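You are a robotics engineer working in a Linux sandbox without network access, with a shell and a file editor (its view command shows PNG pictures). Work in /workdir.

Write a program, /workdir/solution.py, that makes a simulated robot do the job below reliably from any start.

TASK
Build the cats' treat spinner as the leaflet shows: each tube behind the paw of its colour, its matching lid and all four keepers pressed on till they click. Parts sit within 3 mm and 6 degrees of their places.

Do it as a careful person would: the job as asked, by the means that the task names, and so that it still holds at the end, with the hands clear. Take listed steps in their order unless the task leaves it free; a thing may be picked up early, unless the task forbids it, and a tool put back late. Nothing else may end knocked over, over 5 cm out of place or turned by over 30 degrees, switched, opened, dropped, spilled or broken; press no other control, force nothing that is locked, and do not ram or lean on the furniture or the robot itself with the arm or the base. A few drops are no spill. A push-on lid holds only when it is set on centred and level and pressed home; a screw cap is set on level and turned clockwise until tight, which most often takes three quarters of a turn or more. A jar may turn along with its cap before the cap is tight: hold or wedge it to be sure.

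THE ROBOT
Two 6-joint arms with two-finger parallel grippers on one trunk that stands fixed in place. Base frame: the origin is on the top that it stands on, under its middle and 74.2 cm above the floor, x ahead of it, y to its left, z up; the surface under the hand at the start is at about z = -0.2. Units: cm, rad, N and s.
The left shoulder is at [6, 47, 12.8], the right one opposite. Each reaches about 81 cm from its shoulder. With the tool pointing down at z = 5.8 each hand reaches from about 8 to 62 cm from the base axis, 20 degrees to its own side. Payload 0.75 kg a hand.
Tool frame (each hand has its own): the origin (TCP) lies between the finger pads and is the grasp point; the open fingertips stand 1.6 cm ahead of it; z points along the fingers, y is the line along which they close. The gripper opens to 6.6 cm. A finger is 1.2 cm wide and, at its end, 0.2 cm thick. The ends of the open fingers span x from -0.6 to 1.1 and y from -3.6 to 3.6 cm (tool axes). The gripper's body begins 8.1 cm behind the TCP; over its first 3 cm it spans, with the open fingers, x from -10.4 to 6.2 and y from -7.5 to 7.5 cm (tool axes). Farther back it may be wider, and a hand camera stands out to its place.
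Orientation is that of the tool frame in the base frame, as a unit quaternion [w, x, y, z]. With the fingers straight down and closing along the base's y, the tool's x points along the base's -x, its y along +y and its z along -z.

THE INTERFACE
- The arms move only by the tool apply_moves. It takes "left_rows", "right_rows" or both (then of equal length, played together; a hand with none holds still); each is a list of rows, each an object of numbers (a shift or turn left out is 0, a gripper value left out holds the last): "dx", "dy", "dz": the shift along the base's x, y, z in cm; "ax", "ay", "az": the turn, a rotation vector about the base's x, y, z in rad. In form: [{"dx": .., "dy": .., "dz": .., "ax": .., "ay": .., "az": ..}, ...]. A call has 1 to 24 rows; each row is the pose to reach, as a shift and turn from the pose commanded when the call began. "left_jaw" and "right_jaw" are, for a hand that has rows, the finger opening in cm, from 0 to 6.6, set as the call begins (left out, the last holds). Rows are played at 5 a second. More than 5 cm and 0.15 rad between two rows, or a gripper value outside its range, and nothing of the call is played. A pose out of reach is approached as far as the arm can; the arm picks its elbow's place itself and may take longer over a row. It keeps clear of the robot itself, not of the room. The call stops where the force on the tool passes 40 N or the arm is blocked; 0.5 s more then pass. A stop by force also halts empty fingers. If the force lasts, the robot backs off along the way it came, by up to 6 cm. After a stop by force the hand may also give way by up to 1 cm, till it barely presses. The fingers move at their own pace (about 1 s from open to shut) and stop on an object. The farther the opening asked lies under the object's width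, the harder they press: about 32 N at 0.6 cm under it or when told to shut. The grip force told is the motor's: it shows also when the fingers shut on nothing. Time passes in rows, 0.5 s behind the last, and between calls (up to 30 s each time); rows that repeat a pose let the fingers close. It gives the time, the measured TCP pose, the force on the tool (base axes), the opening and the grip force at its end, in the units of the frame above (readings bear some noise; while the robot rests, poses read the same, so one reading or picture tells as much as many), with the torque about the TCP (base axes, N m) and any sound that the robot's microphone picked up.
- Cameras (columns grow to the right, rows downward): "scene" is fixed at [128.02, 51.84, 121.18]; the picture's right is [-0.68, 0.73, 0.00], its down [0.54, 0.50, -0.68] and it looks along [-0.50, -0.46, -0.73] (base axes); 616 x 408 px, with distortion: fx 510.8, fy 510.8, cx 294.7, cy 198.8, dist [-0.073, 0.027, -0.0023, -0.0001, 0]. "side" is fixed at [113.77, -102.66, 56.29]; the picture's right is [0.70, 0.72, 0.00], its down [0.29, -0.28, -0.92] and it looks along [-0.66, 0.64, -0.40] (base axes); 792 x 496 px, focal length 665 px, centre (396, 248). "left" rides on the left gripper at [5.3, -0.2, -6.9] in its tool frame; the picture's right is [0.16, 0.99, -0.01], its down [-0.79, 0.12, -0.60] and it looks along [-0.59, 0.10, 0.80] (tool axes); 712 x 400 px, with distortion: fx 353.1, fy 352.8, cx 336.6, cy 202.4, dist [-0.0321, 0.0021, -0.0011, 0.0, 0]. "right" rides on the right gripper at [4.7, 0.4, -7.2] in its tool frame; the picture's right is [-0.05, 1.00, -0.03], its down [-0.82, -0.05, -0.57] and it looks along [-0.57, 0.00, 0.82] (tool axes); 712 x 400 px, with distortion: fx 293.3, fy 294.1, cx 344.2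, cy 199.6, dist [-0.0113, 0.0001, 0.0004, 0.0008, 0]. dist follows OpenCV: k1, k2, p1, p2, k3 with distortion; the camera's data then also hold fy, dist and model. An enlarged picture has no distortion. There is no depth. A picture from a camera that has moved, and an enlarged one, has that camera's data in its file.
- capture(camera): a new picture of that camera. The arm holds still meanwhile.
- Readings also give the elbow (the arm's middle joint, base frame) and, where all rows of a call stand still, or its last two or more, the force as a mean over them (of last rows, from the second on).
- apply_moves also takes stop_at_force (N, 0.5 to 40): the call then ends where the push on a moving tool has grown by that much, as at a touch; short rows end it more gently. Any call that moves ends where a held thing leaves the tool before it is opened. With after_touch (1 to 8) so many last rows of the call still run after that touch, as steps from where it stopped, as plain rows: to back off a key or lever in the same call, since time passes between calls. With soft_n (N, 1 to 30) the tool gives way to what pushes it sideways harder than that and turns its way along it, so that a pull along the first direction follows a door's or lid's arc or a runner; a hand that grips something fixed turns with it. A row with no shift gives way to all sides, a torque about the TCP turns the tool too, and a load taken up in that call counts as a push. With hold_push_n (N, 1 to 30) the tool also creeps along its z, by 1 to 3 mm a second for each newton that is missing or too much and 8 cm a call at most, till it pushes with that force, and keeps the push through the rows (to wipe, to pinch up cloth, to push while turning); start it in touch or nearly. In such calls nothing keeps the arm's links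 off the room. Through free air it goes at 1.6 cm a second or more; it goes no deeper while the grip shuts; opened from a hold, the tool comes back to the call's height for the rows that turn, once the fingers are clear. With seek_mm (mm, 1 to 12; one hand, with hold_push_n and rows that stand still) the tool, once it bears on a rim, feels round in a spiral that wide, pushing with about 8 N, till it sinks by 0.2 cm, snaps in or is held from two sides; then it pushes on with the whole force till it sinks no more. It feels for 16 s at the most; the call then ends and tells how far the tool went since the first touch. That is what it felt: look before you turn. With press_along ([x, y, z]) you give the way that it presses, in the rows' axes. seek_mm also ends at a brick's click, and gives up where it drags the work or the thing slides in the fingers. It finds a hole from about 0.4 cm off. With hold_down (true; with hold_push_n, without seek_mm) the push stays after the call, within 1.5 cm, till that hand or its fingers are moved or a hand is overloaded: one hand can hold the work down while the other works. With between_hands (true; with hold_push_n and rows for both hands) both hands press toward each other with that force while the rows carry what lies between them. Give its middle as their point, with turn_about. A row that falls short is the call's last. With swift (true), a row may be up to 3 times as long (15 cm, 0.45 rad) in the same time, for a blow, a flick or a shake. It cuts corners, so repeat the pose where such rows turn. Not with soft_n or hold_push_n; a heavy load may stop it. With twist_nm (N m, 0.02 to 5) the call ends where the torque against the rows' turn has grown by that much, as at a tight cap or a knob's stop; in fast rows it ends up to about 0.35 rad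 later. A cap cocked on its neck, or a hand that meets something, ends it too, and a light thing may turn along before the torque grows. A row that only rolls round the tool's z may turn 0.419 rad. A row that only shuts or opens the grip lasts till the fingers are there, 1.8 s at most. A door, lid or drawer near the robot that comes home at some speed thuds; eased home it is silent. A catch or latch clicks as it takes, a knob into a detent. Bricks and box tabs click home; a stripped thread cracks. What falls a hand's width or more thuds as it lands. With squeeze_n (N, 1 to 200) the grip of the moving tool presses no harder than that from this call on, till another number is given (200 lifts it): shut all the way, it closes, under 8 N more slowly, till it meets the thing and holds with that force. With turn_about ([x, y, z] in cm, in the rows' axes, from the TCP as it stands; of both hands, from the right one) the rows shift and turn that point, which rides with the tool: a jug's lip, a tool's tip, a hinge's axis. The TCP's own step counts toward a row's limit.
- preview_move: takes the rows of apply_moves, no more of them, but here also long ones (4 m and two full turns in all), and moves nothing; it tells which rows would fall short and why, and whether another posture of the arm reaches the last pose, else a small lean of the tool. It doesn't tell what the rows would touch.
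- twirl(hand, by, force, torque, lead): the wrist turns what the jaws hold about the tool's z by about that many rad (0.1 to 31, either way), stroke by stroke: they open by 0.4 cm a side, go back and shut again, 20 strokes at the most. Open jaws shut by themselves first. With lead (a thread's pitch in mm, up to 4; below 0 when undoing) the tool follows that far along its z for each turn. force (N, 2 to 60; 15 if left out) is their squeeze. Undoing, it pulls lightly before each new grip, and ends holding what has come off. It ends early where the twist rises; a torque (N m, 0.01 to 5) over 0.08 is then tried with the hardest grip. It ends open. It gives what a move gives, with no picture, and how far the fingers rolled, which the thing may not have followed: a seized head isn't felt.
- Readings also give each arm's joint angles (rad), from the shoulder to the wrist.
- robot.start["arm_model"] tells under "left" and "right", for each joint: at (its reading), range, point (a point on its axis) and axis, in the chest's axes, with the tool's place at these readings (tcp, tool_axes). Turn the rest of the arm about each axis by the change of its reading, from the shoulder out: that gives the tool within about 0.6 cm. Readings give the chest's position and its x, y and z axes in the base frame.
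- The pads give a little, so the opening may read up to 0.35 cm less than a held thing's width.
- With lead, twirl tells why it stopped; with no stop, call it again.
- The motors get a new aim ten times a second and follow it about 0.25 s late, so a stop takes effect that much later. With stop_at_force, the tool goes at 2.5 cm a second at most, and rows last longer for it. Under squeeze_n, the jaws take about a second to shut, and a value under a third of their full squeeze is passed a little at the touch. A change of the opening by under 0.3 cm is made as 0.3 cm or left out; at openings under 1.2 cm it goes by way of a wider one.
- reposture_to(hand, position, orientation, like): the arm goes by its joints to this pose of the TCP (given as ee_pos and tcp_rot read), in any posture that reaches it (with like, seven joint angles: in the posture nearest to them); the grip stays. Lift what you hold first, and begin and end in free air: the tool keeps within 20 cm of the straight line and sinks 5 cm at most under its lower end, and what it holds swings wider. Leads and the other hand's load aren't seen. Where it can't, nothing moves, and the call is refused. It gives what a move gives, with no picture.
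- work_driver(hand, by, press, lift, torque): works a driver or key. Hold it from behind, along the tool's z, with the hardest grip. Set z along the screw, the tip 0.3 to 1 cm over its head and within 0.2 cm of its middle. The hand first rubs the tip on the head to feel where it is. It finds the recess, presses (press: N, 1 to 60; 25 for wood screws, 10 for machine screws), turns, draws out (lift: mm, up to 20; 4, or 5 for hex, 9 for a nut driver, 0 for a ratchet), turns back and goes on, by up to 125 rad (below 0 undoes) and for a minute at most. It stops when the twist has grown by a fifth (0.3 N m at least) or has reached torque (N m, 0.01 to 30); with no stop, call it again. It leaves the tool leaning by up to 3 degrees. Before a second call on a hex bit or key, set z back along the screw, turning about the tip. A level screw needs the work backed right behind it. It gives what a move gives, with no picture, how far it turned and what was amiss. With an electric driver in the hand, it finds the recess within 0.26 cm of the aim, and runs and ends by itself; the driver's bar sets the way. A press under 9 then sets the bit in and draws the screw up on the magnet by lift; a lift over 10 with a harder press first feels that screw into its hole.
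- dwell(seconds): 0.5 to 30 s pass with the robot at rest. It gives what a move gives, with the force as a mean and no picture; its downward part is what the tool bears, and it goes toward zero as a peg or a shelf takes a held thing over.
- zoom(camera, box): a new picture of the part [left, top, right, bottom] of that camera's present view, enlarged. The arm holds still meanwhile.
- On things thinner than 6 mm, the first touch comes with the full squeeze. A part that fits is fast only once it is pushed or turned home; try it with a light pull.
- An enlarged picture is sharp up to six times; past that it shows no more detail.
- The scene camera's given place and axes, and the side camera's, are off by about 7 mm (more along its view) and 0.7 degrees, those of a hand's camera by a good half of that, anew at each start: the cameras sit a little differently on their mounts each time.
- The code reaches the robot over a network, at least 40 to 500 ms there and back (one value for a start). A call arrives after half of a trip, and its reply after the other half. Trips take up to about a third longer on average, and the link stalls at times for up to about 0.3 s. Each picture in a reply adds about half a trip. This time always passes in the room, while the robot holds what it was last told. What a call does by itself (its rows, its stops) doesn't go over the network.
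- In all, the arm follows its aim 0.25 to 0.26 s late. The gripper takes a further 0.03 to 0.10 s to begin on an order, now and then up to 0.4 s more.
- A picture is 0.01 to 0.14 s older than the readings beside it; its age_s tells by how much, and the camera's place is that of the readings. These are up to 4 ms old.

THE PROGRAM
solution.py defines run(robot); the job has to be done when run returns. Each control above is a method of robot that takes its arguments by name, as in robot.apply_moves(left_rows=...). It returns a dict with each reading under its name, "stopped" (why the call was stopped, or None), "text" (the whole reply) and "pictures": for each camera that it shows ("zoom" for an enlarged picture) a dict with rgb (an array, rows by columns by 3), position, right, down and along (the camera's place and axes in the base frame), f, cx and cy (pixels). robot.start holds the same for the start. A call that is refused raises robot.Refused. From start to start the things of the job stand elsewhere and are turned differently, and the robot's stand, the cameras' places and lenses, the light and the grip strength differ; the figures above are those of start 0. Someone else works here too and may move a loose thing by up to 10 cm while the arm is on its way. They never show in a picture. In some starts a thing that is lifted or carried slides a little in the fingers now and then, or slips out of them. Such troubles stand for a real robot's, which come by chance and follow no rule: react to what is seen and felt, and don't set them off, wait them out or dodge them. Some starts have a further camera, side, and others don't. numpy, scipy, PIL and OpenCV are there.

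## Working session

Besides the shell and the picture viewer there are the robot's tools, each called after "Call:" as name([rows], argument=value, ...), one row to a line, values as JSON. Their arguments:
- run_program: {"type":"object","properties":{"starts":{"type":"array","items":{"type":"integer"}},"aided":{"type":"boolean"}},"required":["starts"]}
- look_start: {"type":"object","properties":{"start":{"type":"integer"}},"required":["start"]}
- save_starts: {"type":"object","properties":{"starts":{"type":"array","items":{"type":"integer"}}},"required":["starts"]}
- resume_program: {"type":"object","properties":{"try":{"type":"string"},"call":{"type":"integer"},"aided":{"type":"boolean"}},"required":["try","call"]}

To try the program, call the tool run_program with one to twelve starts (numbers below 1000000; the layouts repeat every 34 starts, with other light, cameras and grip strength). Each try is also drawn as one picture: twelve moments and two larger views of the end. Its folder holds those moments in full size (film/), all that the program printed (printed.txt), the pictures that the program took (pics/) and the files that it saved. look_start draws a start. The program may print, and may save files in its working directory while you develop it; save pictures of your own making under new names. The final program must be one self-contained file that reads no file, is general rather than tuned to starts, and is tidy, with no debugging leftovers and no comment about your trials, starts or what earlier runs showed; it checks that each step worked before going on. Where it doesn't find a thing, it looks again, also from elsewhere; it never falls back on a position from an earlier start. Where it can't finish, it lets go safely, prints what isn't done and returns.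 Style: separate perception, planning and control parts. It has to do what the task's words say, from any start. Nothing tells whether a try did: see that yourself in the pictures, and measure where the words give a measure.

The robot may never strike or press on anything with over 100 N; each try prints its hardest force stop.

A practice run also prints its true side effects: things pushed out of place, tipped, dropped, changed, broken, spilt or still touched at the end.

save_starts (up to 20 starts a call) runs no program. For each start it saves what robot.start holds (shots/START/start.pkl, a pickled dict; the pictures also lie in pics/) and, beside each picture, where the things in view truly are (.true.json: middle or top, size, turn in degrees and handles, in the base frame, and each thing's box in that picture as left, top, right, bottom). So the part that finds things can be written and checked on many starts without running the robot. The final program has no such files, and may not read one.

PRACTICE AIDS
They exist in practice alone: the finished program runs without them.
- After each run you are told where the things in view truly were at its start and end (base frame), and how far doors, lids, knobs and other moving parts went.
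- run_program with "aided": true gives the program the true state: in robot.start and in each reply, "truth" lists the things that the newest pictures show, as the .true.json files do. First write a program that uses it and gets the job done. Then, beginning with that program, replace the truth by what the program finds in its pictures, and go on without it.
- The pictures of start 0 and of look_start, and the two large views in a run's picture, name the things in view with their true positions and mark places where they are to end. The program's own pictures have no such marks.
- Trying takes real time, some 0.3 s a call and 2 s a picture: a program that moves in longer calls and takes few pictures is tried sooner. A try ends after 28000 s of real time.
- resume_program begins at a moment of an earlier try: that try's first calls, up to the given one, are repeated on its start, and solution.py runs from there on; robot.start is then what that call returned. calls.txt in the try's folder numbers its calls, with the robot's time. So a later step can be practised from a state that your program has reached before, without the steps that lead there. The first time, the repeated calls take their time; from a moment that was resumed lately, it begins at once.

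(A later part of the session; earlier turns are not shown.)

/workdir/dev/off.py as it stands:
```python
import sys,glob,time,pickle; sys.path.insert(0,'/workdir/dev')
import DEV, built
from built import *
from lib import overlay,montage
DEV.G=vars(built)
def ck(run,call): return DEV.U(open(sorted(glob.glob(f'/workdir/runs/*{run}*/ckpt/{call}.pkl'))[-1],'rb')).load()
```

```bash
cd /workdir; cat src/50_planning*
```

```text
# ======================================================================================
# Planning
# ======================================================================================

STAND_OFF, CRUISING_HEIGHT = 5.0, 18.5
TILTS = np.array([0, 12, 24, 33, 42, 50, 60, 75, 90, 105, 120, 132, 144, 162]) * DEG
DEPTHS = {"upright": BOARD_TOP - SOCKET_FLOOR, "tube": SLOT_DEPTH + 0.3, "keeper": TONGUE_SIZE[2],
          "lid": LID_DEPTH}
BEARABLE = {"tube": 3.5, "lid": 2.3}  # the most that the way to a seat should cost
LIFTS = {kind: depth + 2 for kind, depth in DEPTHS.items()}


@dataclass(eq=False)
class Seat:
    """A place for a part: on the board, or on the part in another seat."""
    kind: str
    tone: str
    offset: np.ndarray
    base: "Seat" = None
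    part: Body = None
    depot: np.ndarray = None
    clicked: bool = False
    steps: int = 0
    presses: int = 0

    @property
    def done(self):
        return self.part is not None and (self.clicked or self.kind not in PRESSED)

    def frame(self, board):
        return Frame(pose(board.size * self.offset), self.base.part if self.base else board)

    def on_board(self, board):
        return pose(board.size * (self.offset + (self.base.offset if self.base else 0)))

    def takes(self, part):
        return (part.kind, part.shape.tone) == (self.kind, self.tone)

    def holds(self, part, board):
        """Whether the part lies in this seat."""
        miss = inverse(self.frame(board).world) @ part.world
        twist = wrap(heading(miss[:, 0]), 2 * np.pi / SYMMETRY[self.kind])
        slant = abs(miss[2, 0]) if self.kind == "tube" else lean(miss)
        return self.takes(part) and length(miss[:3, 3]) < 0.45 and max(slant, abs(twist)) < 9 * DEG


def leaflet_seats(board, paws):
    """All seats in the leaflet's order; each row is filled from its far end."""
    axle = SOCKET_FLOOR + UPRIGHT_SIZE[2] - SLOT_DEPTH + PIN_RADIUS
    uprights = [Seat("upright", "wood", (k - 1.5) * PITCH * X + SOCKET_FLOOR * Z) for k in range(4)]
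    tubes = [Seat("tube", colour, (k - 1) * PITCH * X + axle * Z) for k, colour in enumerate(paws)]
    for row in (uprights, tubes):
        row.sort(key=lambda seat: -length(seat.frame(board).place - SHOULDERS["right"]))
    keepers = [Seat("keeper", "dark", UPRIGHT_SIZE[2] * Z, seat) for seat in uprights]
    lids = [Seat("lid", seat.tone, (TUBE_HEIGHT - AXLE_HEIGHT - LID_DEPTH) * Z, seat)
            for seat in tubes]
    return uprights + tubes + keepers + lids


@dataclass
class Grasps:
    """Tool poses in a part's axes, ordered by azimuth, with the widths between the pads."""
    tools: np.ndarray
    widths: np.ndarray
    costs: np.ndarray


@dataclass
class Transfer:
    """One hand takes a part by a grasp and puts it at a goal."""
    part: Body
    side: str
    grasp: np.ndarray
    width: float
    goal: np.ndarray
    final: bool
    cost: float


def pinches(kind, across):
    """Where fingertips can take a part: width, range of heights, lead past its axis, and cost."""
    if kind == "upright":
        width, lead = (UPRIGHT_SIZE[0], 1.2) if across else (UPRIGHT_SIZE[1], 0.33)
        return [(width, low, low + 1, lead, 0.1 * low) for low in (3.4, 5, 7, 9, 11)]
    if kind == "tube":
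        return [(2 * TUBE_RADIUS, low, low + 1, 0.8, cost)
                for low, cost in ((2.1, 0.3), (1.3, 0), (-1, 0.3))]
    if kind == "keeper":
        return [(CAP_SIZE[0], 0.5, 1.1, 0.35, 0.3) if across else (CAP_SIZE[1], 0.15, 1.1, 0.35, 0)]
    return [(2 * LID_RADIUS, 0.3, 1.1, 0.65, 0)]


def slant_costs(tools):
    tilt = np.arccos(np.clip(-tools[..., 2, 2], -1, 1))
    return np.where(tilt < 92 * DEG, 0.5 * tilt ** 2 + np.minimum(tilt, 1.2) ** 4, np.inf)


def grasps_on(part, palm):
    count, found = 24 if part.kind in ("tube", "lid") else 4, []
    for k, tilt in itertools.product(range(count), np.r_[TILTS, -TILTS[1:]]):
        azimuth, sine = 2 * np.pi * k / count, np.sin(tilt)
        for width, low, high, lead, cost in pinches(part.kind, across=k % 2):
            height = (part.size * low + abs(sine) / 2 if abs(tilt) < 91 * DEG
                      else part.size * high - abs(sine) / 2)
            tip = turns(Z, azimuth) @ (lead * sine, 0, height)
            tool = tilted_tool(tip, azimuth, tilt) @ pose(-FINGER_TIP * Z)
            fingers = carry(tool, finger_skin(part.size * width + 0.5)) / part.size
            skin = carry(inverse(tool), part.size * part.shape.skin)
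            if palm.distance(skin).min() < 0.8 or part.shape.distance(fingers).min() < 0.15:
                cost = np.inf
            found.append((tool, part.size * width, cost + 0.8 * (tilt < 0)))
    return Grasps(*map(np.array, zip(*found)))


def grasps_on_board(board):
    """The board is taken by the wood between two empty sockets."""
    found = []
    for k, azimuth, tilt in itertools.product((-1, 0, 1), (-90 * DEG, 90 * DEG), TILTS[:4]):
        tip = board.size * np.array([k * PITCH, 0, BOARD_TOP]) - 0.9 * Z
        tool = tilted_tool(tip + np.sin(tilt) * np.sign(azimuth) * Y, azimuth, tilt)
        found.append((tool @ pose(-FINGER_TIP * Z), board.size * (PITCH - 1.5), 2 * tilt ** 2 + 0.6 * abs(k)))
    return Grasps(*map(np.array, zip(*found)))


def grasp_in(hand):
    """The grasp that a hand has, in all the turns that leave the part looking the same."""
    count = SYMMETRY[hand.held.kind]
    tools = [rest(0, Z, 360 * k / count) @ inverse(hand.held.world) @ hand.tool.world
             for k in range(count)]
    return Grasps(np.array(tools), np.full(count, hand.width), np.zeros(count))


def touches_on(part):
    """Fingertips on top of a keeper, or on a lid on either side of its hole."""
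    top, opening = part.size * part.shape.high[2], 2.3 if part.kind == "lid" else 0.0
    found = [(tilted_tool((top + 0.5 * np.sin(tilt)) * Z, azimuth, tilt)
              @ pose(-FINGER_TIP * Z), opening, tilt ** 2)
             for azimuth, tilt in itertools.product(np.arange(24) * 15 * DEG, TILTS[:6])]
    return Grasps(*map(np.array, zip(*found)))


FINGER_SKIN = np.unique(finger_shape(1).skin, axis=0)


def finger_skin(opening):
    one = FINGER_SKIN + np.multiply.outer(opening / 2, Y)[..., None, :]
    return np.concatenate([one, one * (1, -1, 1)], axis=-2)


def spread(frames, points):
    """Points, carried by each of many frames."""
    return points @ np.swapaxes(frames[:, :3, :3], 1, 2) + frames[:, None, :3, 3]


def crowding(room, least, ample):
    return np.where(room < least, np.inf, 2 * ramp(room, ample, least) ** 2)


def stations_of(tools, kind):
    """Where a tool is as it grips, when it has lifted the part, and as it comes or goes."""
    return np.array([tools, pose(LIFTS.get(kind, 0) * Z) @ tools, tools @ pose(-STAND_OFF * Z),
                     tools @ pose(-1.5 * Z)])


def strain(postures):
    return crowding(joint_room(postures), 0.04, 0.35) + 0.03 * postures[..., 5] ** 2


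def cheapest(transfers):
    return min(transfers, key=lambda transfer: transfer.cost)


def costs_to_go(stopovers, putting, detour):
    """From the grasps' costs at stopovers and at a seat: the cheapest way on from each."""
    in_hand, remaining = putting.min(axis=1), []
    for _ in range(3):
        remaining = [detour + (costs.min(axis=1) + in_hand).min() for costs in stopovers]
        for costs, onward in zip(stopovers, remaining):
            in_hand = np.minimum(in_hand, costs.min(axis=1) + onward)
    return remaining


class Planner:
    """Chooses grasps, stopovers and routes. The more doubt it has, the more its choices vary."""

    def __init__(self, scene):
        self.scene, self.known_grasps, self.doubt = scene, {}, 0
        self.random = np.random.default_rng(0)

    def grasps(self, part):
        if part.kind not in self.known_grasps:
            self.known_grasps[part.kind] = grasps_on(part, self.scene.hands["right"].palm.shape)
        return self.known_grasps[part.kind]

    def obstacles(self, *but):
        return [TRUNK] + [thing for thing in self.scene.things
                          if thing not in but and self.scene.table in thing.lineage()]

    def clearance(self, points, obstacles, enough=4.0):
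        """For each set of points, how near it comes to the table or to an obstacle."""
        flat = points.reshape(-1, 3)
        gaps = np.minimum(flat[:, 2] - self.scene.table.place[2], enough)
        low, high = points.min(axis=1), points.max(axis=1)
        for thing in obstacles:
            skin = thing.skin()
            least, most = skin.min(axis=0) - enough, skin.max(axis=0) + enough
            sets = np.all((high > least) & (low < most), axis=1)
            near = np.flatnonzero(np.repeat(sets, points.shape[1]))
            near = near[np.all((flat[near] > least) & (flat[near] < most), axis=1)]
            if len(near):
                gaps[near] = np.minimum(gaps[near], thing.distance(flat[near]))
        return gaps.reshape(points.shape[:2]).min(axis=1)

    def link_clearance(self, side, postures, obstacles):
        frames = link_poses(side, postures)
        skins = [spread(frames[k], shape.skin) for k, shape in LINK_SHAPES.items()]
        return self.clearance(np.concatenate(skins, axis=1), obstacles)

    def room(self, hand, postures, load, obstacles):
        """How near the arm, or the points that ride on its tool, come to anything."""
        skins = spread(hand.errors.tools(postures), np.r_[hand.palm.shape.skin, load])
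        return np.minimum(self.clearance(skins, obstacles),
                          self.link_clearance(hand.side, postures, obstacles))

    def hand_costs(self, stations, openings, obstacles, live):
        """How cramped the fingers and the palm are along the stations of the live grasps."""
        costs = np.where(live, 0, np.inf)
        for tools, share in zip(stations, (1, 0.2, 0.2, 0.2)):
            live = np.isfinite(costs)
            fingers = spread(tools[live], finger_skin(openings[live]))
            costs[live] += share * crowding(self.clearance(fingers, obstacles, 1), 0.02, 0.6) / 2
            live = np.isfinite(costs)
            palms = spread(tools[live], self.scene.hands["right"].palm.shape.skin)
            costs[live] += share * crowding(self.clearance(palms, obstacles, 2), 0.4, 2.0)
        return costs

    def grasp_costs(self, part, grasps, place, obstacles, play=0.4):
        """For both hands and each grasp, how awkward it is with the part at this place."""
        stations = stations_of(place @ grasps.tools, part.kind)
        postures = [hand.errors.postures(stations) for hand in self.scene.hands.values()]
        costs = (grasps.costs + slant_costs(stations[0])) / 2 + strain(np.array(postures)).max(axis=1)
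        costs += self.random.uniform(0, 0.3 * min(self.doubt, 4), costs.shape)
        costs += self.hand_costs(stations, grasps.widths + play, obstacles,
                                 np.isfinite(costs).any(axis=0))
        for side, own, joints in zip(SHOULDERS, costs, postures):
            live = np.isfinite(own)
            room = [self.link_clearance(side, joints[k, live], obstacles) for k in (0, 2)]
            own[live] += crowding(np.minimum(*room), 0.8, 3.0)
        return costs.reshape(2, SYMMETRY[part.kind], -1)

    def transfer(self, part, grasps, taking, putting, goal, final=True):
        """The best transfer, given the grasps' costs at its two ends."""
        costs = taking.min(axis=1) + putting.min(axis=1)
        side, k = np.unravel_index(costs.argmin(), costs.shape)
        take, put = (ends[side, :, k].argmin() * costs.shape[1] + k for ends in (taking, putting))
        return Transfer(part, list(SHOULDERS)[side], grasps.tools[take], grasps.widths[take],
                        goal @ grasps.tools[put] @ inverse(grasps.tools[take]), final, costs[side, k])

    def holds(self, part):
        """The grasps by which a part can be moved from where it is, and their costs."""
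        hand = self.scene.holder
        if hand and hand.held is part:
            costs = np.full((2, SYMMETRY[part.kind], 1), np.inf)
            costs[list(SHOULDERS).index(hand.side), 0] = 0
            return grasp_in(hand), costs
        grasps = self.grasps(part)
        return grasps, self.grasp_costs(part, grasps, part.world, self.obstacles(part), 0.7)

    def free_spots(self, part, wishes):
        """For each wish, a roomy level spot among the things: near to one arm or to both."""
        scene, obstacles = self.scene, self.obstacles(part)
        hull = ConvexHull(np.vstack([thing.skin()[:, :2] for thing in obstacles])).equations
        spots = np.array(list(itertools.product(range(27, 66), range(-60, 60), [0.0])))
        spots = spots[np.all(spots[:, :2] @ hull[:, :2].T + hull[:, 2] < -2, axis=1)]
        spots[:, 2] = scene.table.place[2] + scene.floor(spots)
        reaches = {side: length(spots - shoulder) for side, shoulder in SHOULDERS.items()}
        level = np.ptp(scene.floor(spots[:, None] + disc(Z, 2.3)), axis=1) < 0.1
        cramp = np.where(level & (np.minimum(*reaches.values()) > 30), 0, np.inf)
        for radius, cost in ((0.8, np.inf), (2, np.inf), (3.1, 20), (3.8, 3), (4.6, 2), (6, 1), (7.5, 1)):
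            ring = spots[:, None] + disc(Z, radius, (0.5, 4, 8))
            cramp[self.clearance(ring, obstacles, 1) < 0.4] += cost
        strains = {side: 0.02 * (reach - 47) ** 2 for side, reach in reaches.items()}
        strains["both"], chosen = np.maximum(*reaches.values()), []
        for wish in wishes:
            if np.isfinite(cramp.min()):
                chosen.append(spots[np.argmin(cramp + strains[wish])])
                cramp[length(spots - chosen[-1]) < 4.5] = np.inf
        return chosen

    def stopovers(self, part, wishes=None):
        """Poses in which a part can be put down and taken anew."""
        lying = lean(part.world) > 25 * DEG
        wishes = wishes or (["both", *SHOULDERS] * 2 if lying else ["both"] * 8)
        places = np.array([place for spot in self.free_spots(part, wishes)
                           for way in RESTS[part.kind][:1 + lying]
                           for place in part.resting(way, spot, 45)]).reshape(-1, 4, 4)
        skins = spread(places, part.size * part.shape.skin) + 0.5 * Z
        return places[self.clearance(skins, self.obstacles(part), 1) > 0.35]

    @contextlib.contextmanager
    def imagining(self, seats):
        """Within it, the scene is as it will be once these seats are filled."""
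        scene, parts = self.scene, {}
        for seat in seats:
            for part in list(filter(seat.takes, scene.loose_parts))[:not seat.part]:
                parts[part] = part.local
                part.parent, part.local = scene.board, seat.on_board(scene.board)
        try:
            yield
        finally:
            for part, local in parts.items():
                part.parent, part.local = scene.table, local

    def depot(self, part, seat, earlier):
        """Where to lay a part ready now, if the spinner will later bar its way between the arms."""
        goal, grasps = self.scene.board.world @ seat.on_board(self.scene.board), self.grasps(part)
        with self.imagining(earlier), contextlib.suppress(Trouble):
            if self.next_transfer([part], goal).cost - self.holds(part)[1].min() < BEARABLE[part.kind]:
                return None
        places = self.stopovers(part, ["right"] * 10)
        costs = [self.grasp_costs(part, grasps, place, self.obstacles(part)).min() for place in places]
        with self.imagining(earlier):
            costs = [cost + self.grasp_costs(part, grasps, place, self.obstacles(part)).min()
                     for cost, place in zip(costs, places)]
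        DEV.note('depot', np.min(costs), places[np.argmin(costs)][:3, 3])
        return places[np.argmin(costs)] if np.isfinite(costs).any() else None

    def next_transfer(self, parts, seat):
        """The first leg of the best way to bring one of the parts to a seat, or to put it by."""
        usual, holds = self.grasps(parts[0]), {part: self.holds(part) for part in parts}
        part = min(parts, key=lambda part: holds[part][1].min() + 3 * lean(part.world))
        (grasps, taking), obstacles, legs = holds[part], self.obstacles(part), []
        if seat is not None:
            putting = direct = self.grasp_costs(part, usual, seat, obstacles)
            if grasps is not usual:
                direct = self.grasp_costs(part, grasps, seat, obstacles)
            legs = [self.transfer(each, *holds[each], direct, seat) for each in parts]
            DEV.note('plan', part.kind, 'take', taking.min(axis=(1, 2)), 'put', putting.min(axis=(1, 2)), 'direct', cheapest(legs).cost)
        detour = 1.5 if grasps is usual else 3.0
        if not legs or cheapest(legs).cost > taking.min() + putting.min() + detour:
            places = self.stopovers(part)
            regrasps = [self.grasp_costs(part, usual, place, obstacles) for place in places]
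            remaining = (map(lean, places) if seat is None
                         else costs_to_go(regrasps, putting, detour))
            for place, there, onward in zip(places, regrasps, remaining):
                if grasps is not usual:
                    there = self.grasp_costs(part, grasps, place, obstacles)
                legs.append(self.transfer(part, grasps, taking, there, place, False))
                legs[-1].cost += onward
        if not legs or np.isinf(cheapest(legs).cost):
            raise Trouble(f"no hand can bring the {part.kind} to its place")
        return cheapest(legs)

    def in_place(self, part, grasps):
        """The best of some ways to touch a part where it is."""
        costs = self.grasp_costs(part, grasps, part.world, self.obstacles(part))
        if np.isinf(costs.min()):
            raise Trouble(f"no hand can get at the {part.kind}")
        return self.transfer(part, grasps, costs, costs, part.world)

    def seat_strains(self, places):
        """For many poses of the board, how awkward its keepers and lids would be to put on."""
        board, total = self.scene.board, 0
        shapes = {kind: shape for row in KIT.values() for kind, shape, _ in row}
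        built = [Body(seat.kind, shapes[seat.kind], seat.on_board(board), board, board.size)
                 for seat in leaflet_seats(board, COLOURS)]
        for k, part in enumerate(built):
            if part.kind in PRESSED:
                grasps = self.grasps(part)
                costs = grasps.costs + slant_costs(grasps.tools) + self.hand_costs(
                    stations_of(part.world @ grasps.tools, part.kind), grasps.widths + 0.4,
                    built[:k], grasps.tools[:, 2, 2] < -0.6) + (grasps.tools[:, 2, 2] > -0.7)
                tools = places[:, None] @ (part.local @ grasps.tools[np.isfinite(costs)])
                detours = {"left": 3} if part.kind == "keeper" else {"right": 1.5}
                total += np.min([
                    (strain(hand.errors.postures(pose(LIFTS[part.kind] * Z) @ tools))
                     + costs[np.isfinite(costs)]).min(axis=1, initial=12) + detours.get(side, 0)
                    for side, hand in self.scene.hands.items()], axis=0) ** 1.5
        return total

    def board_transfer(self, origin):
        """The slide that brings all of the board's seats well within reach, if it needs one."""
        board = self.scene.board
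        others, handles = self.obstacles(board), grasps_on_board(board)
        steps = np.array(list(itertools.product(np.arange(-12, 4, 1.5), np.arange(-12, 7, 1.5),
                                                [0], [0], [0], np.arange(-54, 55, 9) * DEG)))
        ways = np.array([[moved(board.world, share * step) for step in steps] for share in (0, 0.5, 1)])
        rim = board.size * board.shape.pieces[::3, :3] * (1, 1, 0) + 1.2 * Z
        gaps = np.array([self.clearance(spread(way, rim), others, 1.2) for way in ways])
        free = gaps.min(axis=0) >= np.minimum(gaps[0], 1.15)
        places, stays = ways[-1, free], ~steps[free].any(axis=1)
        away = np.array([difference(origin, place) for place in places])
        extent = np.maximum(length(away[:, :3]) / 4.6, np.abs(away[:, 5]) / (28 * DEG))
        hopes = 0.7 * ~stays + 0.4 * extent + 1.0 * (extent > 1) + self.seat_strains(places)
        taking = self.grasp_costs(board, handles, board.world, others)
        best = Transfer(board, "", None, 0, None, False, hopes[stays][0])
        DEV.note('board stays', best.cost)
        for k in np.argsort(hopes):
            if hopes[k] >= best.cost:
                break
            putting = self.grasp_costs(board, handles, places[k], others)
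            slide = self.transfer(board, handles, taking, putting, places[k])
            slide.cost = hopes[k] + 0.2 * slide.cost
            best = cheapest([best, slide])
        DEV.note('board plan', best.cost, best.final and difference(board.world, best.goal)[[0, 1, 5]] * [1, 1, 57])
        return best if best.final else None

    def viewpoint(self, side, place):
        """A posture in which a hand's camera has a place in view, clear of the fingers."""
        hand, azimuth = self.scene.hands[side], heading(place - SHOULDERS[side])
        choices = np.array(list(itertools.product(np.arange(-5, 55, 5) * DEG, (28, 34, 40))))
        sight = turn(-14 * DEG * Y) @ Z
        tools = np.array([tilted_tool(place, azimuth, tilt) @ pose(-hand.camera.local[:3, 3] - far * sight)
                          for tilt, far in choices])
        postures = hand.errors.postures(tools)
        room = self.room(hand, postures, finger_skin(WIDEST), self.obstacles())
        costs = strain(postures) + crowding(room, 3, 4) + choices[:, 0] + 0.03 * np.abs(choices[:, 1] - 34)
        return postures[costs.argmin()] if np.isfinite(costs.min()) else None

    def opening(self, part, tool, width):
        """How far to open round a part: as much room inside the fingers as outside."""
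        if part is self.scene.board:
            return min(width + 0.8, WIDEST)
        openings = np.minimum(width + np.arange(0.6, 2.3, 0.2), WIDEST)
        room = self.clearance(carry(tool, finger_skin(openings)), self.obstacles(part), 1)
        return float(openings[np.minimum((openings - width) / 2, room + 2 * (room > room[0] - 0.01)).argmax()])

    def route(self, hand, end, opening):
        """Postures that lead a hand, with what it holds, to another posture through free air."""
        ends = np.array([hand.joints, end])
        other = next(other for other in self.scene.hands.values() if other is not hand)
        obstacles = self.obstacles() + other.bodies
        load = finger_skin(opening)
        if hand.held:
            load = np.r_[load, carry(inverse(hand.tool.world), hand.held.skin())]

        def toll(first, second):
            """The lengths of straight legs; where room is short they count many times over."""
            spans = length((first - second) * LEVERS)
            postures = np.linspace(first, second, 4 + int(spans.max() / 2.2)).reshape(-1, 6)
            rooms = self.room(hand, postures, load, obstacles)
            away = length(hand.errors.tools(postures)[:, None, :3, 3] - tools[:, :3, 3])
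            least = np.minimum((np.minimum(slack, 0.8) + 0.08 * away).min(axis=1) - 0.35, 1.2)
            weights = np.where(rooms < least, np.inf, 1 + 12 * ramp(rooms, 3.5, 0.5) ** 2)
            return (spans + 0.01) * weights.reshape(-1, spans.size).mean(axis=0)

        def exits(tool, posture):
            """Ways out of a posture; on long trips, those that rise over all parts cost less."""
            shifts = self.random.uniform((-0.8, -0.8, 0.2), (0.8, 0.8, 1.3), (40, 3))
            shifts *= np.linspace(2, 22, 40)[:, None]
            straight = np.kron((3, 6, 9, 12, 15, 18), np.c_[Z, -tool[:3, 2]]).T
            vias = hand.errors.postures([shifted(tool, shift) for shift in np.r_[shifts, straight]])
            vias = np.r_[vias, vias[:20], np.tile(posture, (8, 1))]
            vias[-28:, 1] -= self.random.uniform(0.08, 0.35, 28)
            vias = np.r_[[posture], within_range(vias, 0.1)]
            lowest = spread(hand.errors.tools(vias), load)[..., 2].min(axis=1)
            return vias, toll(vias, posture) + 4 * trip * np.maximum(CRUISING_HEIGHT - lowest, 0)

        tools, slack = hand.errors.tools(ends), self.room(hand, ends, load, obstacles)
        trip = ramp(length((hand.joints - end) * LEVERS), 5, 15)
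        (outs, out_tolls), (ins, in_tolls) = map(exits, tools, ends)
        hopes = out_tolls[:, None] + in_tolls + length((outs[:, None] - ins) * LEVERS)
        best, way = np.inf, None
        for _ in range(150):
            i, k = np.unravel_index(hopes.argmin(), hopes.shape)
            if hopes[i, k] >= best:
                break
            total = out_tolls[i] + in_tolls[k] + toll(outs[i], ins[k])[0]
            if total < best:
                best, way = total, [outs[i]] * bool(i) + [ins[k]] * bool(k) + [end]
            hopes[i] += 3
            hopes[:, k] += 3
            hopes[i, k] = np.inf
        if way is None:
            raise Trouble("there is no free way for the arm")
        DEV.note('  route', _, len(way), slack, best)
        return way
```

```bash
cd /workdir; cat src/80_job*; cat dev/t_plan.py
```

```text
# ======================================================================================
# The job
# ======================================================================================

SEARCH_GRID = [np.array([x, y, 0.0]) for x in (34, 59) for y in (-55, -28, -1, 26)]


class Job:
    STEPS, PRESSES = 24, 3  # the most that are spent on one seat

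    def __init__(self, robot):
        self.robot, self.scene = robot, Scene(robot)
        self.searcher, self.planner = Searcher(self.scene), Planner(self.scene)
        self.skills = Skills(robot, self.scene, self.planner)
        self.seats, self.errands = [], []
        self.board_origin, self.slides_left, self.fumbles = None, 3, 0

    def survey(self):
        scene, skills, surveyor = self.scene, self.skills, Surveyor(self.scene)
        skills.get_ready()
        surveyor.begin()
        for side, thing in itertools.product(SHOULDERS, (None, scene.board)):
            skills.glance_at(side, (thing or scene.trays[side]).place, surveyor)
        skills.park()
        self.seats = leaflet_seats(scene.board, surveyor.complete())
        self.board_origin = scene.board.world
        self.errands = [seat for seat in self.seats if seat.kind in BEARABLE]
        DEV.note('size', scene.board.size, [s.tone for s in self.seats[4:7]], 'lacking', [m.kind for m in surveyor.lacking()])

    def take_stock(self):
        """Brings the seats into line with where the parts were last seen."""
        scene = self.scene
        for seat in self.seats:
            if seat.base and not seat.base.part or seat.part not in scene.things:
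                seat.part, seat.clicked = None, False
            elif not seat.clicked and not seat.holds(seat.part, scene.board):
                DEV.note('UNSEATED', seat.kind, seat.part.local[:3, 3], lean(seat.part.local))
                seat.part.attach(scene.table, seat.part.world)
                seat.part = None
            if not seat.part and (not seat.base or seat.base.part):
                for part in scene.loose_parts:
                    if seat.holds(part, scene.board):
                        seat.part = part
                        part.attach(seat.frame(scene.board).parent, part.world)

    def next_seat(self):
        """The first seat that needs work, unless a step of the leaflet before it has failed."""
        self.take_stock()
        self.errands = [seat for seat in self.errands if seat.steps < self.STEPS // 2]
        if self.errands:
            return self.errands[0]
        for _, row in itertools.groupby(self.seats, lambda seat: seat.kind):
            row = list(row)
            for seat in row:
                if not seat.done and seat.steps < self.STEPS and seat.presses < self.PRESSES:
                    return seat
            if not all(seat.part for seat in row):
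                break
        return None

    def search(self, seat):
        """Looks for each missing part where it was last, then all over the table."""
        scene, searcher = self.scene, self.searcher
        for model in searcher.lacking():
            guesses = [part.world for part in scene.lost[::-1] if part.shape is model.shape]
            last = guesses[0][:3, 3] * (1, 1, 0) if guesses else scene.board.place
            if seat.takes(model) and not seat.part:
                guesses.append(seat.frame(scene.board).world)
            for middle in [last, *sorted(SEARCH_GRID, key=lambda spot: length(spot - last))]:
                searcher.glances = []
                for side in sorted(SHOULDERS, key=lambda side: -length(SHOULDERS[side] - middle)):
                    self.skills.glance_at(side, middle, searcher)
                if searcher.find_astray(model, middle, guesses):
                    break
            else:
                seat.steps += self.STEPS // 2
        self.skills.park()

    def recover(self):
        self.skills.retreat()
        self.searcher.check()
        if self.scene.holder:
            self.searcher.find_held(self.scene.holder)

    def choose(self, seat):
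        """The next transfer: toward the seat, or out of its way."""
        scene, place = self.scene, seat.frame(self.scene.board).world
        if scene.holder:
            parts = [scene.holder.held]
        else:
            strays = [part for part in scene.loose_parts if scene.board.distance(part.centre * (1, 1, 0)) < 0.5]
            parts = strays[:1] or list(filter(seat.takes, scene.loose_parts))
        direct = seat.takes(parts[0]) and (self.fumbles < 2 or not scene.holder)
        return self.planner.next_transfer(parts, place if direct else None)

    def fill(self, seat):
        """Picks a part for the seat, or brings the one in hand a stage further."""
        scene, skills, transfer = self.scene, self.skills, self.choose(seat)
        drive = skills.drives[transfer.side]
        parent = seat.frame(scene.board).parent if transfer.final else scene.table
        goal = Frame(inverse(parent.world) @ transfer.goal, parent)
        if not scene.holder:
            self.fumbles = 0
            skills.pick(transfer)
        elif transfer.final:
            clicks = drive.clicks
            skills.insert(drive, goal)
            seat.part, seat.clicked = transfer.part, drive.clicks > clicks
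            skills.release(drive, parent)
        else:
            skills.set_down(drive, goal)

    def lay_ready(self, seat):
        """Brings the seat's part a stage nearer to its depot, if it needs one."""
        scene, planner = self.scene, self.planner
        part = scene.holder.held if scene.holder else next(filter(seat.takes, scene.loose_parts))
        if seat.depot is None:
            seat.depot = planner.depot(part, seat, self.seats[:self.seats.index(seat)])
        if seat.depot is None or length(part.place - seat.depot[:3, 3]) < 2 and not scene.holder:
            self.errands.remove(seat)
            return
        try:
            transfer = planner.next_transfer([part], seat.depot)
        except Trouble:
            self.errands.remove(seat)
            return
        if scene.holder:
            self.skills.set_down(self.skills.drives[transfer.side], Frame(transfer.goal))
        else:
            self.skills.pick(transfer)

    def advance(self, seat):
        """Takes the next step toward finishing a seat."""
        if self.searcher.lacking() and not self.scene.holder:
            self.search(seat)
        elif self.slides_left:
            slide = self.planner.board_transfer(self.board_origin)
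            self.slides_left = self.slides_left - 1 if slide else 0
            if slide:
                self.skills.slide_board(slide)
        elif seat in self.errands:
            self.lay_ready(seat)
        elif seat.part:
            seat.presses += 1
            seat.clicked = self.skills.press_home(self.planner.in_place(seat.part, touches_on(seat.part)))
        else:
            self.fill(seat)

    def work(self):
        shaken, last = False, None
        while seat := self.next_seat():
            DEV.checkpoint(self)
            if seat is not last:
                self.planner.doubt, last = 0, seat
            try:
                if shaken:
                    self.recover()
                else:
                    seat.steps += 1
                    self.advance(seat)
                shaken = False
            except (Trouble, self.robot.Refused) as trouble:
                print(f"Trouble: {trouble}.")
                shaken = not shaken
                self.fumbles += 1
                self.planner.doubt += 1

    def finish(self):
        """Puts down what is still held, takes the hands away and tells what is not done."""
        scene, skills = self.scene, self.skills
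        with contextlib.suppress(Trouble, self.robot.Refused):
            if scene.holder:
                transfer = self.planner.next_transfer([scene.holder.held], None)
                skills.set_down(skills.drives[transfer.side], Frame(transfer.goal))
        with contextlib.suppress(Trouble, self.robot.Refused):
            if scene.holder:
                skills.release(skills.drives[scene.holder.side], scene.table)
        with contextlib.suppress(Trouble, self.robot.Refused):
            skills.park()
        for seat in self.seats:
            if not seat.done:
                state = "has not clicked" if seat.part else "is not in its place"
                print(f"Not done: a {seat.tone} {seat.kind} {state}.")


def run(robot):
    job = Job(robot)
    job.survey()
    job.work()
    job.finish()
from off import *; from fake import Fake; import os
N=DEV.N
def world(n):
    R=Fake(n,True); DEV.quiet=True; S=Scene(R); V=Surveyor(S)
    tb=[t for t in R.truth if t['name']=='spinner board'][0]; s=tb['size'][0]/27
    f=f'../data/v{n}.pkl'
    if not os.path.exists(f):
        V.find_board(50*X); V.find_tray('right'); V.find_tray('left'); V.find_leaflet()
        off=(tb['centre']-S.board.centre)*(1,1,0)
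        pickle.dump([(shifted(t.local,off),t.size) for t in S.things[1:]],open(f,'wb'))
    S.table.local=pose(tb['foot_top_z'][0]*Z)
    S.things=[Body(k,sh,l,S.table,z) for (k,sh),(l,z) in zip([('tray',tray_shape(True)),('tray',tray_shape(False)),('leaflet',leaflet_shape())],pickle.load(open(f,'rb')))]
    S.trays=dict(zip(('right','left'),S.things))
    for t in R.truth:
        if t['name'] in N:
            k=N[t['name']]; sh=vars(built)[k+'_shape'](*([COLOURS[len(S.of_kind(k))%3]] if k in('tube','lid') else []))
            S.things.append(Body(k,sh,pose((*t['centre'][:2],0 if k=='board' else s*(TRAY_FLOOR+RESTS[k][0][2,3]+.1*(k=='keeper'))),turn(Z*t['yaw']*DEG)),S.table,s))
    S.board=S.of_kind('board')[0]
    return S
class Sim:
    """skills that only plan their routes and teleport"""
    def __init__(s,S,P): s.S,s.P,s.out=S,P,[]; s.drives={k:type('D',(),dict(hand=h,side=k,clicks=0))() for k,h in S.hands.items()}; s.park()
    def put(s,h,j):
        h.joints=j; h.tool.local=tool_pose(h.side,j)
        for k,l in h.links.items(): l.local=link_poses(h.side,j)[k]
    def park(s,but=None):
        for k,h in s.S.hands.items():
            if h is not but:
                if but and length(h.joints-PARKED[k])>.2: s.P.route(h,PARKED[k],6.6)
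                s.put(h,PARKED[k])
    def go(s,h,tool,w): s.park(h); j=h.errors.postures(tool); s.P.route(h,j,w); s.put(h,j)
    def slide_board(s,T): s.out.append('B'+T.side[0]+str((difference(s.S.board.world,T.goal)[[0,1,5]]*[1,1,57.3]).round(0).astype(int).tolist()).replace(' ','')); s.S.board.attach(s.S.table,T.goal)
    def pick(s,T):
        h=s.S.hands[T.side]; p=T.part; tool=p.world@T.grasp; s.go(h,tool@pose(-5*Z),6.6); h.tool.local=tool; p.attach(h.grip,p.world); h.held=p; h.width=T.width
        s.put(h,h.errors.postures(shifted(tool,LIFTS[p.kind]*Z))); t=np.arccos(-tool[2,2])/DEG
        if p.kind in BEARABLE or T.cost>1.8 or t>45: s.out.append(f"{p.kind[0]}{T.side[0].upper()}"+(f'{t:.0f}' if t>40 else '')+('' if T.final else '>')+(f':{T.cost:.0f}' if T.cost>3.3-1.5*T.final else ''))
    def insert(s,d,goal): h=d.hand; s.tool=goal.world@inverse(h.held.world)@h.tool.world; s.go(h,shifted(s.tool,LIFTS[h.held.kind]*Z),h.width); h.tool.local=s.tool; d.clicks+=1
    def release(s,d,parent): h=d.hand; h.held.attach(parent,h.held.world); h.held=None; s.put(h,h.errors.postures(s.tool@pose(-5*Z)))
    def set_down(s,d,goal): s.insert(d,goal); s.release(d,s.S.table)
def simulate(S,n):
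    J=Job.__new__(Job); P=Planner(S); K=Sim(S,P); t0=time.time(); seats=leaflet_seats(S.board,COLOURS)
    vars(J).update(scene=S,planner=P,skills=K,searcher=Searcher(S),seats=seats,errands=[x for x in seats if x.kind in BEARABLE],board_origin=S.board.world,slides_left=3,fumbles=0)
    while seat:=J.next_seat():
        seat.steps+=1
        try: J.advance(seat); P.doubt=0
        except Trouble as e:
            K.out.append('!!'+seat.kind[0]+('way' if 'way' in str(e) else 'plan')); P.doubt+=1; J.fumbles+=1
            if P.doubt>2: break
    print(n,' '.join(K.out),'' if all(x.done for x in seats) else 'FAILED',f'{time.time()-t0:.0f}s',flush=True)
if __name__=='__main__':
  for n in map(int,sys.argv[1:]): simulate(world(n),n)
```

```bash
cd /workdir; cat src/60_drive* src/70_skills*
```

```text
# ======================================================================================
# Control: driving an arm
# ======================================================================================

def way_to(start, end, shift, twist):
    """Poses on the straight way from one pose to another, no farther apart than told."""
    step = difference(start, end)
    count = 1 + int(max(length(step[:3]) / shift, length(step[3:]) / twist))
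    return [moved(start, step * (k + 1) / count) for k in range(count)]


class Drive:
    """Moves one arm. Its joints lag their aims, each way by its own amount, which is learnt."""

    USUAL_LAGS = 1e-3 * np.array([[-5, -33, -18, -3, -5, -3], [4, -8, -3, 1, -1, 3]])
    SCATTER = 1e-3 * np.array([1.5, 2.5, 3.5, 1, 1, 1])
    WEIGHTS = np.array([1, 1, 0.35, 4, 4, 4])
    STIFFNESS = 100 * np.array([225, 225, 225, 60, 72, 30])

    def __init__(self, robot, scene, side):
        self.robot, self.scene, self.side, self.hand = robot, scene, side, scene.hands[side]
        self.aim, self.aim_is_sure, self.reply = self.hand.reading, False, robot.start
        self.clicks = 0
        self.lags = self.USUAL_LAGS.copy()

    def call(self, control, **arguments):
        self.reply = getattr(self.robot, control)(**arguments)
        for hand in self.scene.hands.values():
            hand.read(self.reply)
        self.clicks += any(sound in self.reply["text"].partition("heard")[2] for sound in ("snap", "click"))
        DEV.called(self, control, arguments)

    def play(self, aims, jaw=None, **options):
        """Plays poses as rows."""
        if jaw is not None:
            options[f"{self.side}_jaw"] = float(min(jaw, WIDEST))
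        aims = [aim for leg in zip([self.aim, *aims], aims) for aim in way_to(*leg, 4.8, 0.14)]
        for first in range(0, len(aims), 16):
            batch = aims[first:first + 16]
            rows = [dict(zip(("dx", "dy", "dz", "ax", "ay", "az"), difference(self.aim, aim).tolist()))
                    for aim in batch]
            self.call("apply_moves", **{f"{self.side}_rows": rows}, **options)
            hitch = self.reply["stopped"] or "out of reach" in self.reply["text"]
            self.aim = self.hand.reading if hitch else batch[-1]
            self.aim_is_sure &= not hitch
            if self.hand.held and self.hand.width < 0.8:
                raise Trouble(f"the {self.hand.held.kind} has slipped out of the fingers")
            if hitch:
                raise Trouble(f"the {self.side} arm did not get to the end of its way")

    def lag_scale(self, joints):
        """The shoulder lags the more, the farther out the arm's weight hangs."""
        elbow, wrist = (length((frame[:3, 3] - SHOULDERS[self.side])[:2])
                        for frame in link_poses(self.side, joints)[1:3])
        return np.array([1, (elbow + 2 * wrist) / 115, 1, 1, 1, 1])

    def lag(self, joints, change=np.zeros(6)):
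        """How far the aims must lie off the joints for these to move so, or to rest."""
        share = 0.5 + 0.5 * np.sign(change) * (np.abs(change) * LEVERS > 0.03)
        return self.lag_scale(joints) * (self.lags[0] + share * (self.lags[1] - self.lags[0]))

    def sync(self):
        """Sets the aim anew where a stop has left it uncertain. Needs free air."""
        if not self.aim_is_sure:
            joints = self.hand.joints + self.lag(self.hand.joints)
            aim = tool_pose(self.side, joints)
            try:
                self.call("reposture_to", hand=self.side, position=aim[:3, 3].tolist(),
                          orientation=np.roll(Rotation.from_matrix(aim[:3, :3]).as_quat(), 1).tolist(),
                          like=np.insert(joints * READING_SIGNS[self.side], 2, 0).tolist())
            except self.robot.Refused as refusal:
                DEV.note('refused', refusal)
                return
            self.aim, self.aim_is_sure = aim, True

    def follow(self, postures, pace=4.0, free=True, **options):
        """Goes through postures, given as joint readings, by about the pace in each row."""
        aims, postures = [], within_range(np.array(postures))
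        for start, end in zip([self.hand.joints, *postures], postures):
            change = end - start
            way = tool_pose(self.side, np.linspace(start, end, 6))[:, :3, 3]
            rows = 1 + int(max(length(np.diff(way, axis=0)).sum() / pace, np.abs(change).max() / 0.12))
            aims.extend(at + self.lag(at, change) for at in np.linspace(start, end, rows + 1)[bool(aims):])
        self.play(tool_pose(self.side, np.array(aims)), **options)
        if free:
            miss = np.clip(end - self.hand.joints, -0.015, 0.015) / self.lag_scale(end)
            self.lags += miss * np.where([change < -1e-3, change > 1e-3], 0.3, 0.15)
            self.lags = np.clip(np.sort(self.lags, axis=0), self.USUAL_LAGS - 0.015, self.USUAL_LAGS + 0.015)

    def slide(self, tool, pace=1.5, **options):
        """Goes straight to a true pose of the tool."""
        way = way_to(self.hand.tool.world, tool, 2, 0.2)
        self.follow([self.hand.joints_for(at) for at in way], pace, **options)

    def slopes(self, tool, point):
        """How far a point on the tool is from where a pose puts it, and how the joints move it."""
        here = self.hand.tool.world
        return (self.WEIGHTS * difference(here @ pose(point), tool @ pose(point)),
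                self.WEIGHTS[:, None] * joint_rates(self.side, self.hand.joints, carry(here, point)))

    def settle(self, tool, point=PAD, tolerance=0.1, tries=8):
        """Corrects, with few joints, until a point on the tool lies where this pose puts it."""
        choices = np.array(list(itertools.product((0, 1), repeat=6))[1:])
        for _ in range(tries):
            miss, rates = self.slopes(tool, point)
            if length(miss) < tolerance:
                break
            changes = np.linalg.pinv(rates * choices[:, None]) @ miss
            scatter = length(rates.T) * (self.SCATTER * choices + 0.1 * np.abs(changes))
            costs = length(changes @ rates.T - miss) ** 2 + 0.5 * length(scatter) ** 2
            self.follow([self.hand.joints + changes[costs.argmin()]], 1.0)
        DEV.note('  settle', _, difference(self.hand.tool.world @ pose(point), tool @ pose(point)) * [1, 1, 1, 57, 57, 57])

    def creep(self, tool, point):
        """A short step up or down by shoulder and wrist alone, which strays least sideways."""
        miss, rates = self.slopes(tool, point)
        change = np.linalg.pinv(rates * (0, 1, 0, 1, 1, 1)) @ miss
        self.follow([self.hand.joints + change], 0.2, free=False)

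    def press(self, point, direction):
        """Pushes through a point, harder and harder, till something clicks or gives way."""
        start, hold, clicks = self.hand.reading, carry(inverse(self.hand.tool.world), point), self.clicks
        levers = joint_rates(self.side, self.hand.joints, carry(start, hold))[:3]
        strain, sunk = direction @ levers / self.STIFFNESS, 0.0
        for force in (4, 9, 14, 18, 22, 26, 30):
            joints = solve_joints(self.side, shifted(start, sunk * direction))
            aim = tool_pose(self.side, joints + self.lag(joints, 10 * strain) + force * strain)
            self.play(way_to(self.aim, aim, 0.25, 0.1) + [aim])
            sunk = (carry(self.hand.reading, hold) - carry(start, hold)) @ direction
            if self.clicks > clicks or sunk > 0.6:
                break
        DEV.note('  press', force, self.clicks > clicks, self.reply[self.side + '_force'], carry(self.hand.reading, hold) - carry(start, hold))
        self.relax()

    def relax(self):
        """Brings the aim to where the arm is, so that it bears on nothing."""
        if self.aim_is_sure:
            self.follow([self.hand.joints], free=False)

    def set_jaw(self, opening, **options):
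        self.play([self.aim], jaw=opening, **options)
# ======================================================================================
# Control: handling the parts
# ======================================================================================

PARKED = {side: solve_joints(side, tilted_tool((30, 55 * sign, 33), 10 * sign * DEG, 10 * DEG))
          for side, sign in (("left", 1), ("right", -1))}
PLAY = {  # how far a seated part may shift and turn when it is touched, in the board's axes
    "upright": (0.02, (0.006, 0.01, 0.01)), "tube": ((0.08, 0.03, 0.02), (0.08, 0.004, 0.015))}
CORNERS = np.array([(1, 1, 0), (1, 1, 0), (1, -1, 0), (-1, 1, 0), (-1, -1, 0)])


class Skills:
    """The motions of the job. Each looks or feels whether it worked, or raises Trouble."""

    def __init__(self, robot, scene, planner):
        self.scene, self.planner = scene, planner
        self.drives = {side: Drive(robot, scene, side) for side in SHOULDERS}

    def get_ready(self):
        """Lifts the hands out of the cameras' way and finds how their own cameras sit."""
        for side, drive in self.drives.items():
            hand = drive.hand
            raised = hand.joints - (0, max(33 - hand.reading[2, 3], 0) / 42, 0, 0, 0, 0)
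            with contextlib.suppress(Trouble):
                drive.follow([raised, PARKED[side]], free=False)
            drive.sync()
            for opening in (4, 2, WIDEST):
                drive.set_jaw(opening)
                hand.fit_camera()

    def go(self, drive, posture, jaw=None):
        drive.sync()
        route = self.planner.route(drive.hand, posture, max(drive.hand.width, jaw or 0))
        drive.follow(route, jaw=jaw)

    def park(self, but=None):
        for side, drive in self.drives.items():
            if drive is not but and length(drive.hand.joints - PARKED[side]) > 0.2:
                self.go(drive, PARKED[side])

    def travel(self, drive, tool, jaw=None):
        self.park(but=drive)
        self.go(drive, drive.hand.joints_for(tool), jaw)

    def retreat(self):
        """After trouble: lifts a held part clear, and takes the empty hands away."""
        for drive in self.drives.values():
            hand = drive.hand
            drive.call("dwell", seconds=1)
            if hand.held and hand.width < 0.8:
                self.scene.lose(hand.held)
            drive.sync()
            if hand.held:
                if self.planner.clearance(hand.held.skin()[None], self.planner.obstacles()) < 0.4:
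                    drive.slide(shifted(hand.tool.world, LIFTS[hand.held.kind] * Z), 0.6)
            elif drive.reply[f"{drive.side}_grasp_force"] > 5 and hand.width > 0.8:
                self.back_off(drive, hand.width + 1)
        self.park(but=self.scene.holder and self.drives[self.scene.holder.side])

    def glance_at(self, side, place, surveyor):
        """Shows a place to the surveyor through a hand's camera, if the hand is free for it."""
        drive, posture = self.drives[side], self.planner.viewpoint(side, place)
        if posture is not None and not self.scene.holder:
            self.park(but=drive)
            self.go(drive, posture, WIDEST)
            surveyor.glance(drive.hand)

    def slide_board(self, transfer):
        drive, board = self.grip(transfer), transfer.part
        drive.slide(transfer.goal @ transfer.grasp, 0.35, free=False)
        drive.relax()
        place = inverse(self.scene.table.world) @ drive.hand.tool.world @ inverse(transfer.grasp)
        board.local = pose((*place[:2, 3], board.local[2, 3]), turn(heading(place[:, 0]) * Z))
        self.back_off(drive, transfer.width + 0.6)
        self.watch(drive.hand, board.place, board, spread=0.6)
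        DEV.note('  BOARD off goal', difference(transfer.goal, board.world)[[0, 1, 5]] * [1, 1, 57])

    def watch(self, hand, place, thing=None, spread=0.2):
        """Looks at a place, allowing for the small shifts that touching things brings."""
        scene, loose = self.scene, []
        for base in scene.of_kind("board", "tray"):
            if base.distance(np.r_[place[:2], base.place[2]]) < 1:
                shift = spread if base is thing else 0.15
                base.believe(base.local, (shift, shift, 0.01), 0.1 * shift * Z)
                loose.append(base)
        if thing and thing not in loose:
            if spread:
                tipping = 0.03 if lean(thing.world) < 5 * DEG else 0.1
                thing.believe(thing.local, spread * np.array([1, 1, 0.6]), (tipping, tipping, 0.2 * spread))
            loose.append(thing)
        hand.grip.believe(hand.grip.local, (0.22, 0.08, 0.22), (0.03, 0.09, 0.03))
        scene.look(hand, disc(place, 15) if thing is scene.board else disc(place, 8, (0, 16)), loose)

    def grip(self, transfer):
        """Comes up to a part by sight and shuts the fingers on it."""
        part, drive = transfer.part, self.drives[transfer.side]
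        hand = drive.hand
        DEV.note('GRIP', part.kind, part.shape.tone, transfer.side, 'tilt', np.arccos(-transfer.grasp[2, 2]) / DEG, 'w', transfer.width, transfer.grasp[:3, 3], transfer.cost, transfer.final)
        self.travel(drive, part.world @ transfer.grasp @ pose(-STAND_OFF * Z), WIDEST)
        for spread in (0.3, 0.08):
            self.watch(hand, part.place, part, spread)
            opening = self.planner.opening(part, part.world @ transfer.grasp, transfer.width)
            drive.slide(part.world @ transfer.grasp @ pose(-3 * Z), jaw=opening)
        drive.settle(part.world @ transfer.grasp @ pose(-3 * Z), tolerance=0.15)
        drive.slide(part.world @ transfer.grasp, 1, free=False)
        drive.settle(part.world @ transfer.grasp, tries=4)
        drive.set_jaw(0)
        DEV.note('  width', hand.width, transfer.width, 'open', opening)
        if abs(hand.width + 0.12 - transfer.width) > 0.35:
            self.back_off(drive, opening)
            raise Trouble(f"the fingers missed the {part.kind}")
        return drive

    def back_off(self, drive, opening):
        drive.set_jaw(opening)
        drive.slide(drive.hand.tool.world @ pose(-STAND_OFF * Z), 1)

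    def pick(self, transfer):
        drive, part = self.grip(transfer), transfer.part
        hand = drive.hand
        hand.grip.believe(pose(PAD), 0, 0)
        part.attach(hand.grip, hand.tool.world @ inverse(transfer.grasp))
        hand.held = part
        drive.slide(shifted(hand.tool.world, LIFTS[part.kind] * Z), 0.6)
        self.watch(hand, part.place)
        return drive

    def bring(self, drive, goal, pace, tolerance=None):
        """Moves the held part straight to a pose; with a tolerance, through free air."""
        hand = drive.hand
        hold = inverse(hand.tool.world) @ hand.held.world
        drive.slide(goal @ inverse(hold), pace, free=bool(tolerance))
        if tolerance:
            drive.settle(goal @ inverse(hold), hold[:3, 3], tolerance)

    def hover(self, drive, goal, height, tolerance=0.1):
        """Brings the held part, by sight, to a height over its goal."""
        hand, part = drive.hand, drive.hand.held
        for _ in range(4):
            before = carry(inverse(goal.world), part.place)
            self.watch_goal(hand, goal)
            surprise = length(carry(inverse(goal.world), part.place) - before)
            near = before[2] < height + 0.6 and surprise < 1.5 * tolerance
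            self.bring(drive, goal.world @ pose((height + 0.2 * (not near)) * Z), 0.7, tolerance * (2 - near))
            if near:
                break

    def watch_goal(self, hand, goal):
        base = goal.parent if goal.parent in self.scene.of_kind(*PLAY) else None
        if base:
            base.believe(base.local, *PLAY[base.kind])
        self.watch(hand, goal.place, base, spread=None)
        DEV.miss(self.scene, hand, goal)

    def release(self, drive, parent):
        hand, part = drive.hand, drive.hand.held
        hand.held = None
        part.attach(parent, part.world)
        self.back_off(drive, self.planner.opening(part, hand.tool.world, hand.width + 0.15))
        self.watch(hand, part.place, part)
        DEV.note('  RELEASED', part.local[:3, 3] / part.size, lean(part.local) / DEG, DEV.true(self.scene, part))

    def carry_to(self, drive, goal):
        hand = drive.hand
        above = shifted(goal.world, LIFTS[hand.held.kind] * Z)
        self.travel(drive, above @ inverse(hand.held.world) @ hand.tool.world)

    def set_down(self, drive, goal):
        self.carry_to(drive, goal)
        for height in (1.5, 0.5):
            with contextlib.suppress(Trouble):
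                self.watch_goal(drive.hand, goal)
            self.bring(drive, shifted(goal.world, height * Z), 1, 0.15)
        self.bring(drive, shifted(goal.world, -0.3 * Z), 0.25)
        drive.relax()
        self.release(drive, self.scene.table)

    def corner(self, drive, mouth, way):
        """Dips one corner of an upright into its socket, slides it home and rights it."""
        tipped = turn(np.cross(Z, way * (5, 2, 0) * DEG))
        self.bring(drive, mouth @ pose(0.4 * Z - 0.38 * way, tipped), 0.7, 0.15)
        for ahead, down, axes in ((-0.38, 0.5, tipped), (0.17, 0.6, tipped), (0.05, 1.0, None)):
            self.bring(drive, mouth @ pose(ahead * way - down * Z, axes), 0.2)

    def enter(self, drive, goal, attempt):
        """One try at sinking the held part into its seat; tells whether it is all the way in."""
        hand, part = drive.hand, drive.hand.held
        depth = part.size * DEPTHS[part.kind]
        self.hover(drive, goal, depth + 0.4)
        mouth, hold = goal.world @ pose(depth * Z), inverse(hand.tool.world) @ part.world
        way = -np.sign(carry(inverse(mouth), SHOULDERS[drive.side])) * CORNERS[attempt]
        if part.kind == "upright":
            self.corner(drive, mouth, way)
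        else:
            drive.creep(mouth @ pose(0.02 * attempt * way - 0.8 * Z) @ inverse(hold), hold[:3, 3])
        if carry(inverse(goal.world), part.place)[2] < depth - 0.3:
            for beyond in (0.2, 0.5):
                self.bring(drive, goal.world @ pose(-beyond * Z), 0.3)
                self.watch_goal(hand, goal)
                if carry(inverse(goal.world), part.place)[2] < 0.33:
                    return True
        DEV.note('  BLOCKED', carry(inverse(goal.world), part.place))
        self.bring(drive, goal.world @ pose((depth + 0.6) * Z), 0.5)
        return False

    def insert(self, drive, goal):
        """Puts the held part into its seat and, if it is made to click, presses it."""
        part = drive.hand.held
        self.carry_to(drive, goal)
        if not any(self.enter(drive, goal, attempt) for attempt in range(len(CORNERS))):
            raise Trouble(f"the {part.kind} does not go into its seat")
        if part.kind in PRESSED:
            drive.press(part.place, -goal.world[:3, 2])
        drive.relax()

    def press_home(self, touch):
        """Presses on top of a part that lies in its seat; tells whether it clicked."""
        part, drive = touch.part, self.drives[touch.side]
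        clicks = drive.clicks
        self.travel(drive, shifted(part.world @ touch.grasp, 3 * Z), WIDEST)
        self.watch(drive.hand, part.place, part, 0.1)
        drive.set_jaw(touch.width)
        tool = part.world @ touch.grasp
        drive.slide(shifted(tool, 0.5 * Z), 0.7)
        drive.settle(shifted(tool, 0.5 * Z))
        drive.slide(shifted(tool, -0.3 * Z), 0.25, free=False)
        drive.press(carry(drive.hand.tool.world, FINGER_TIP * Z), -Z)
        drive.slide(shifted(tool, 3 * Z), 1)
        return drive.clicks > clicks
```

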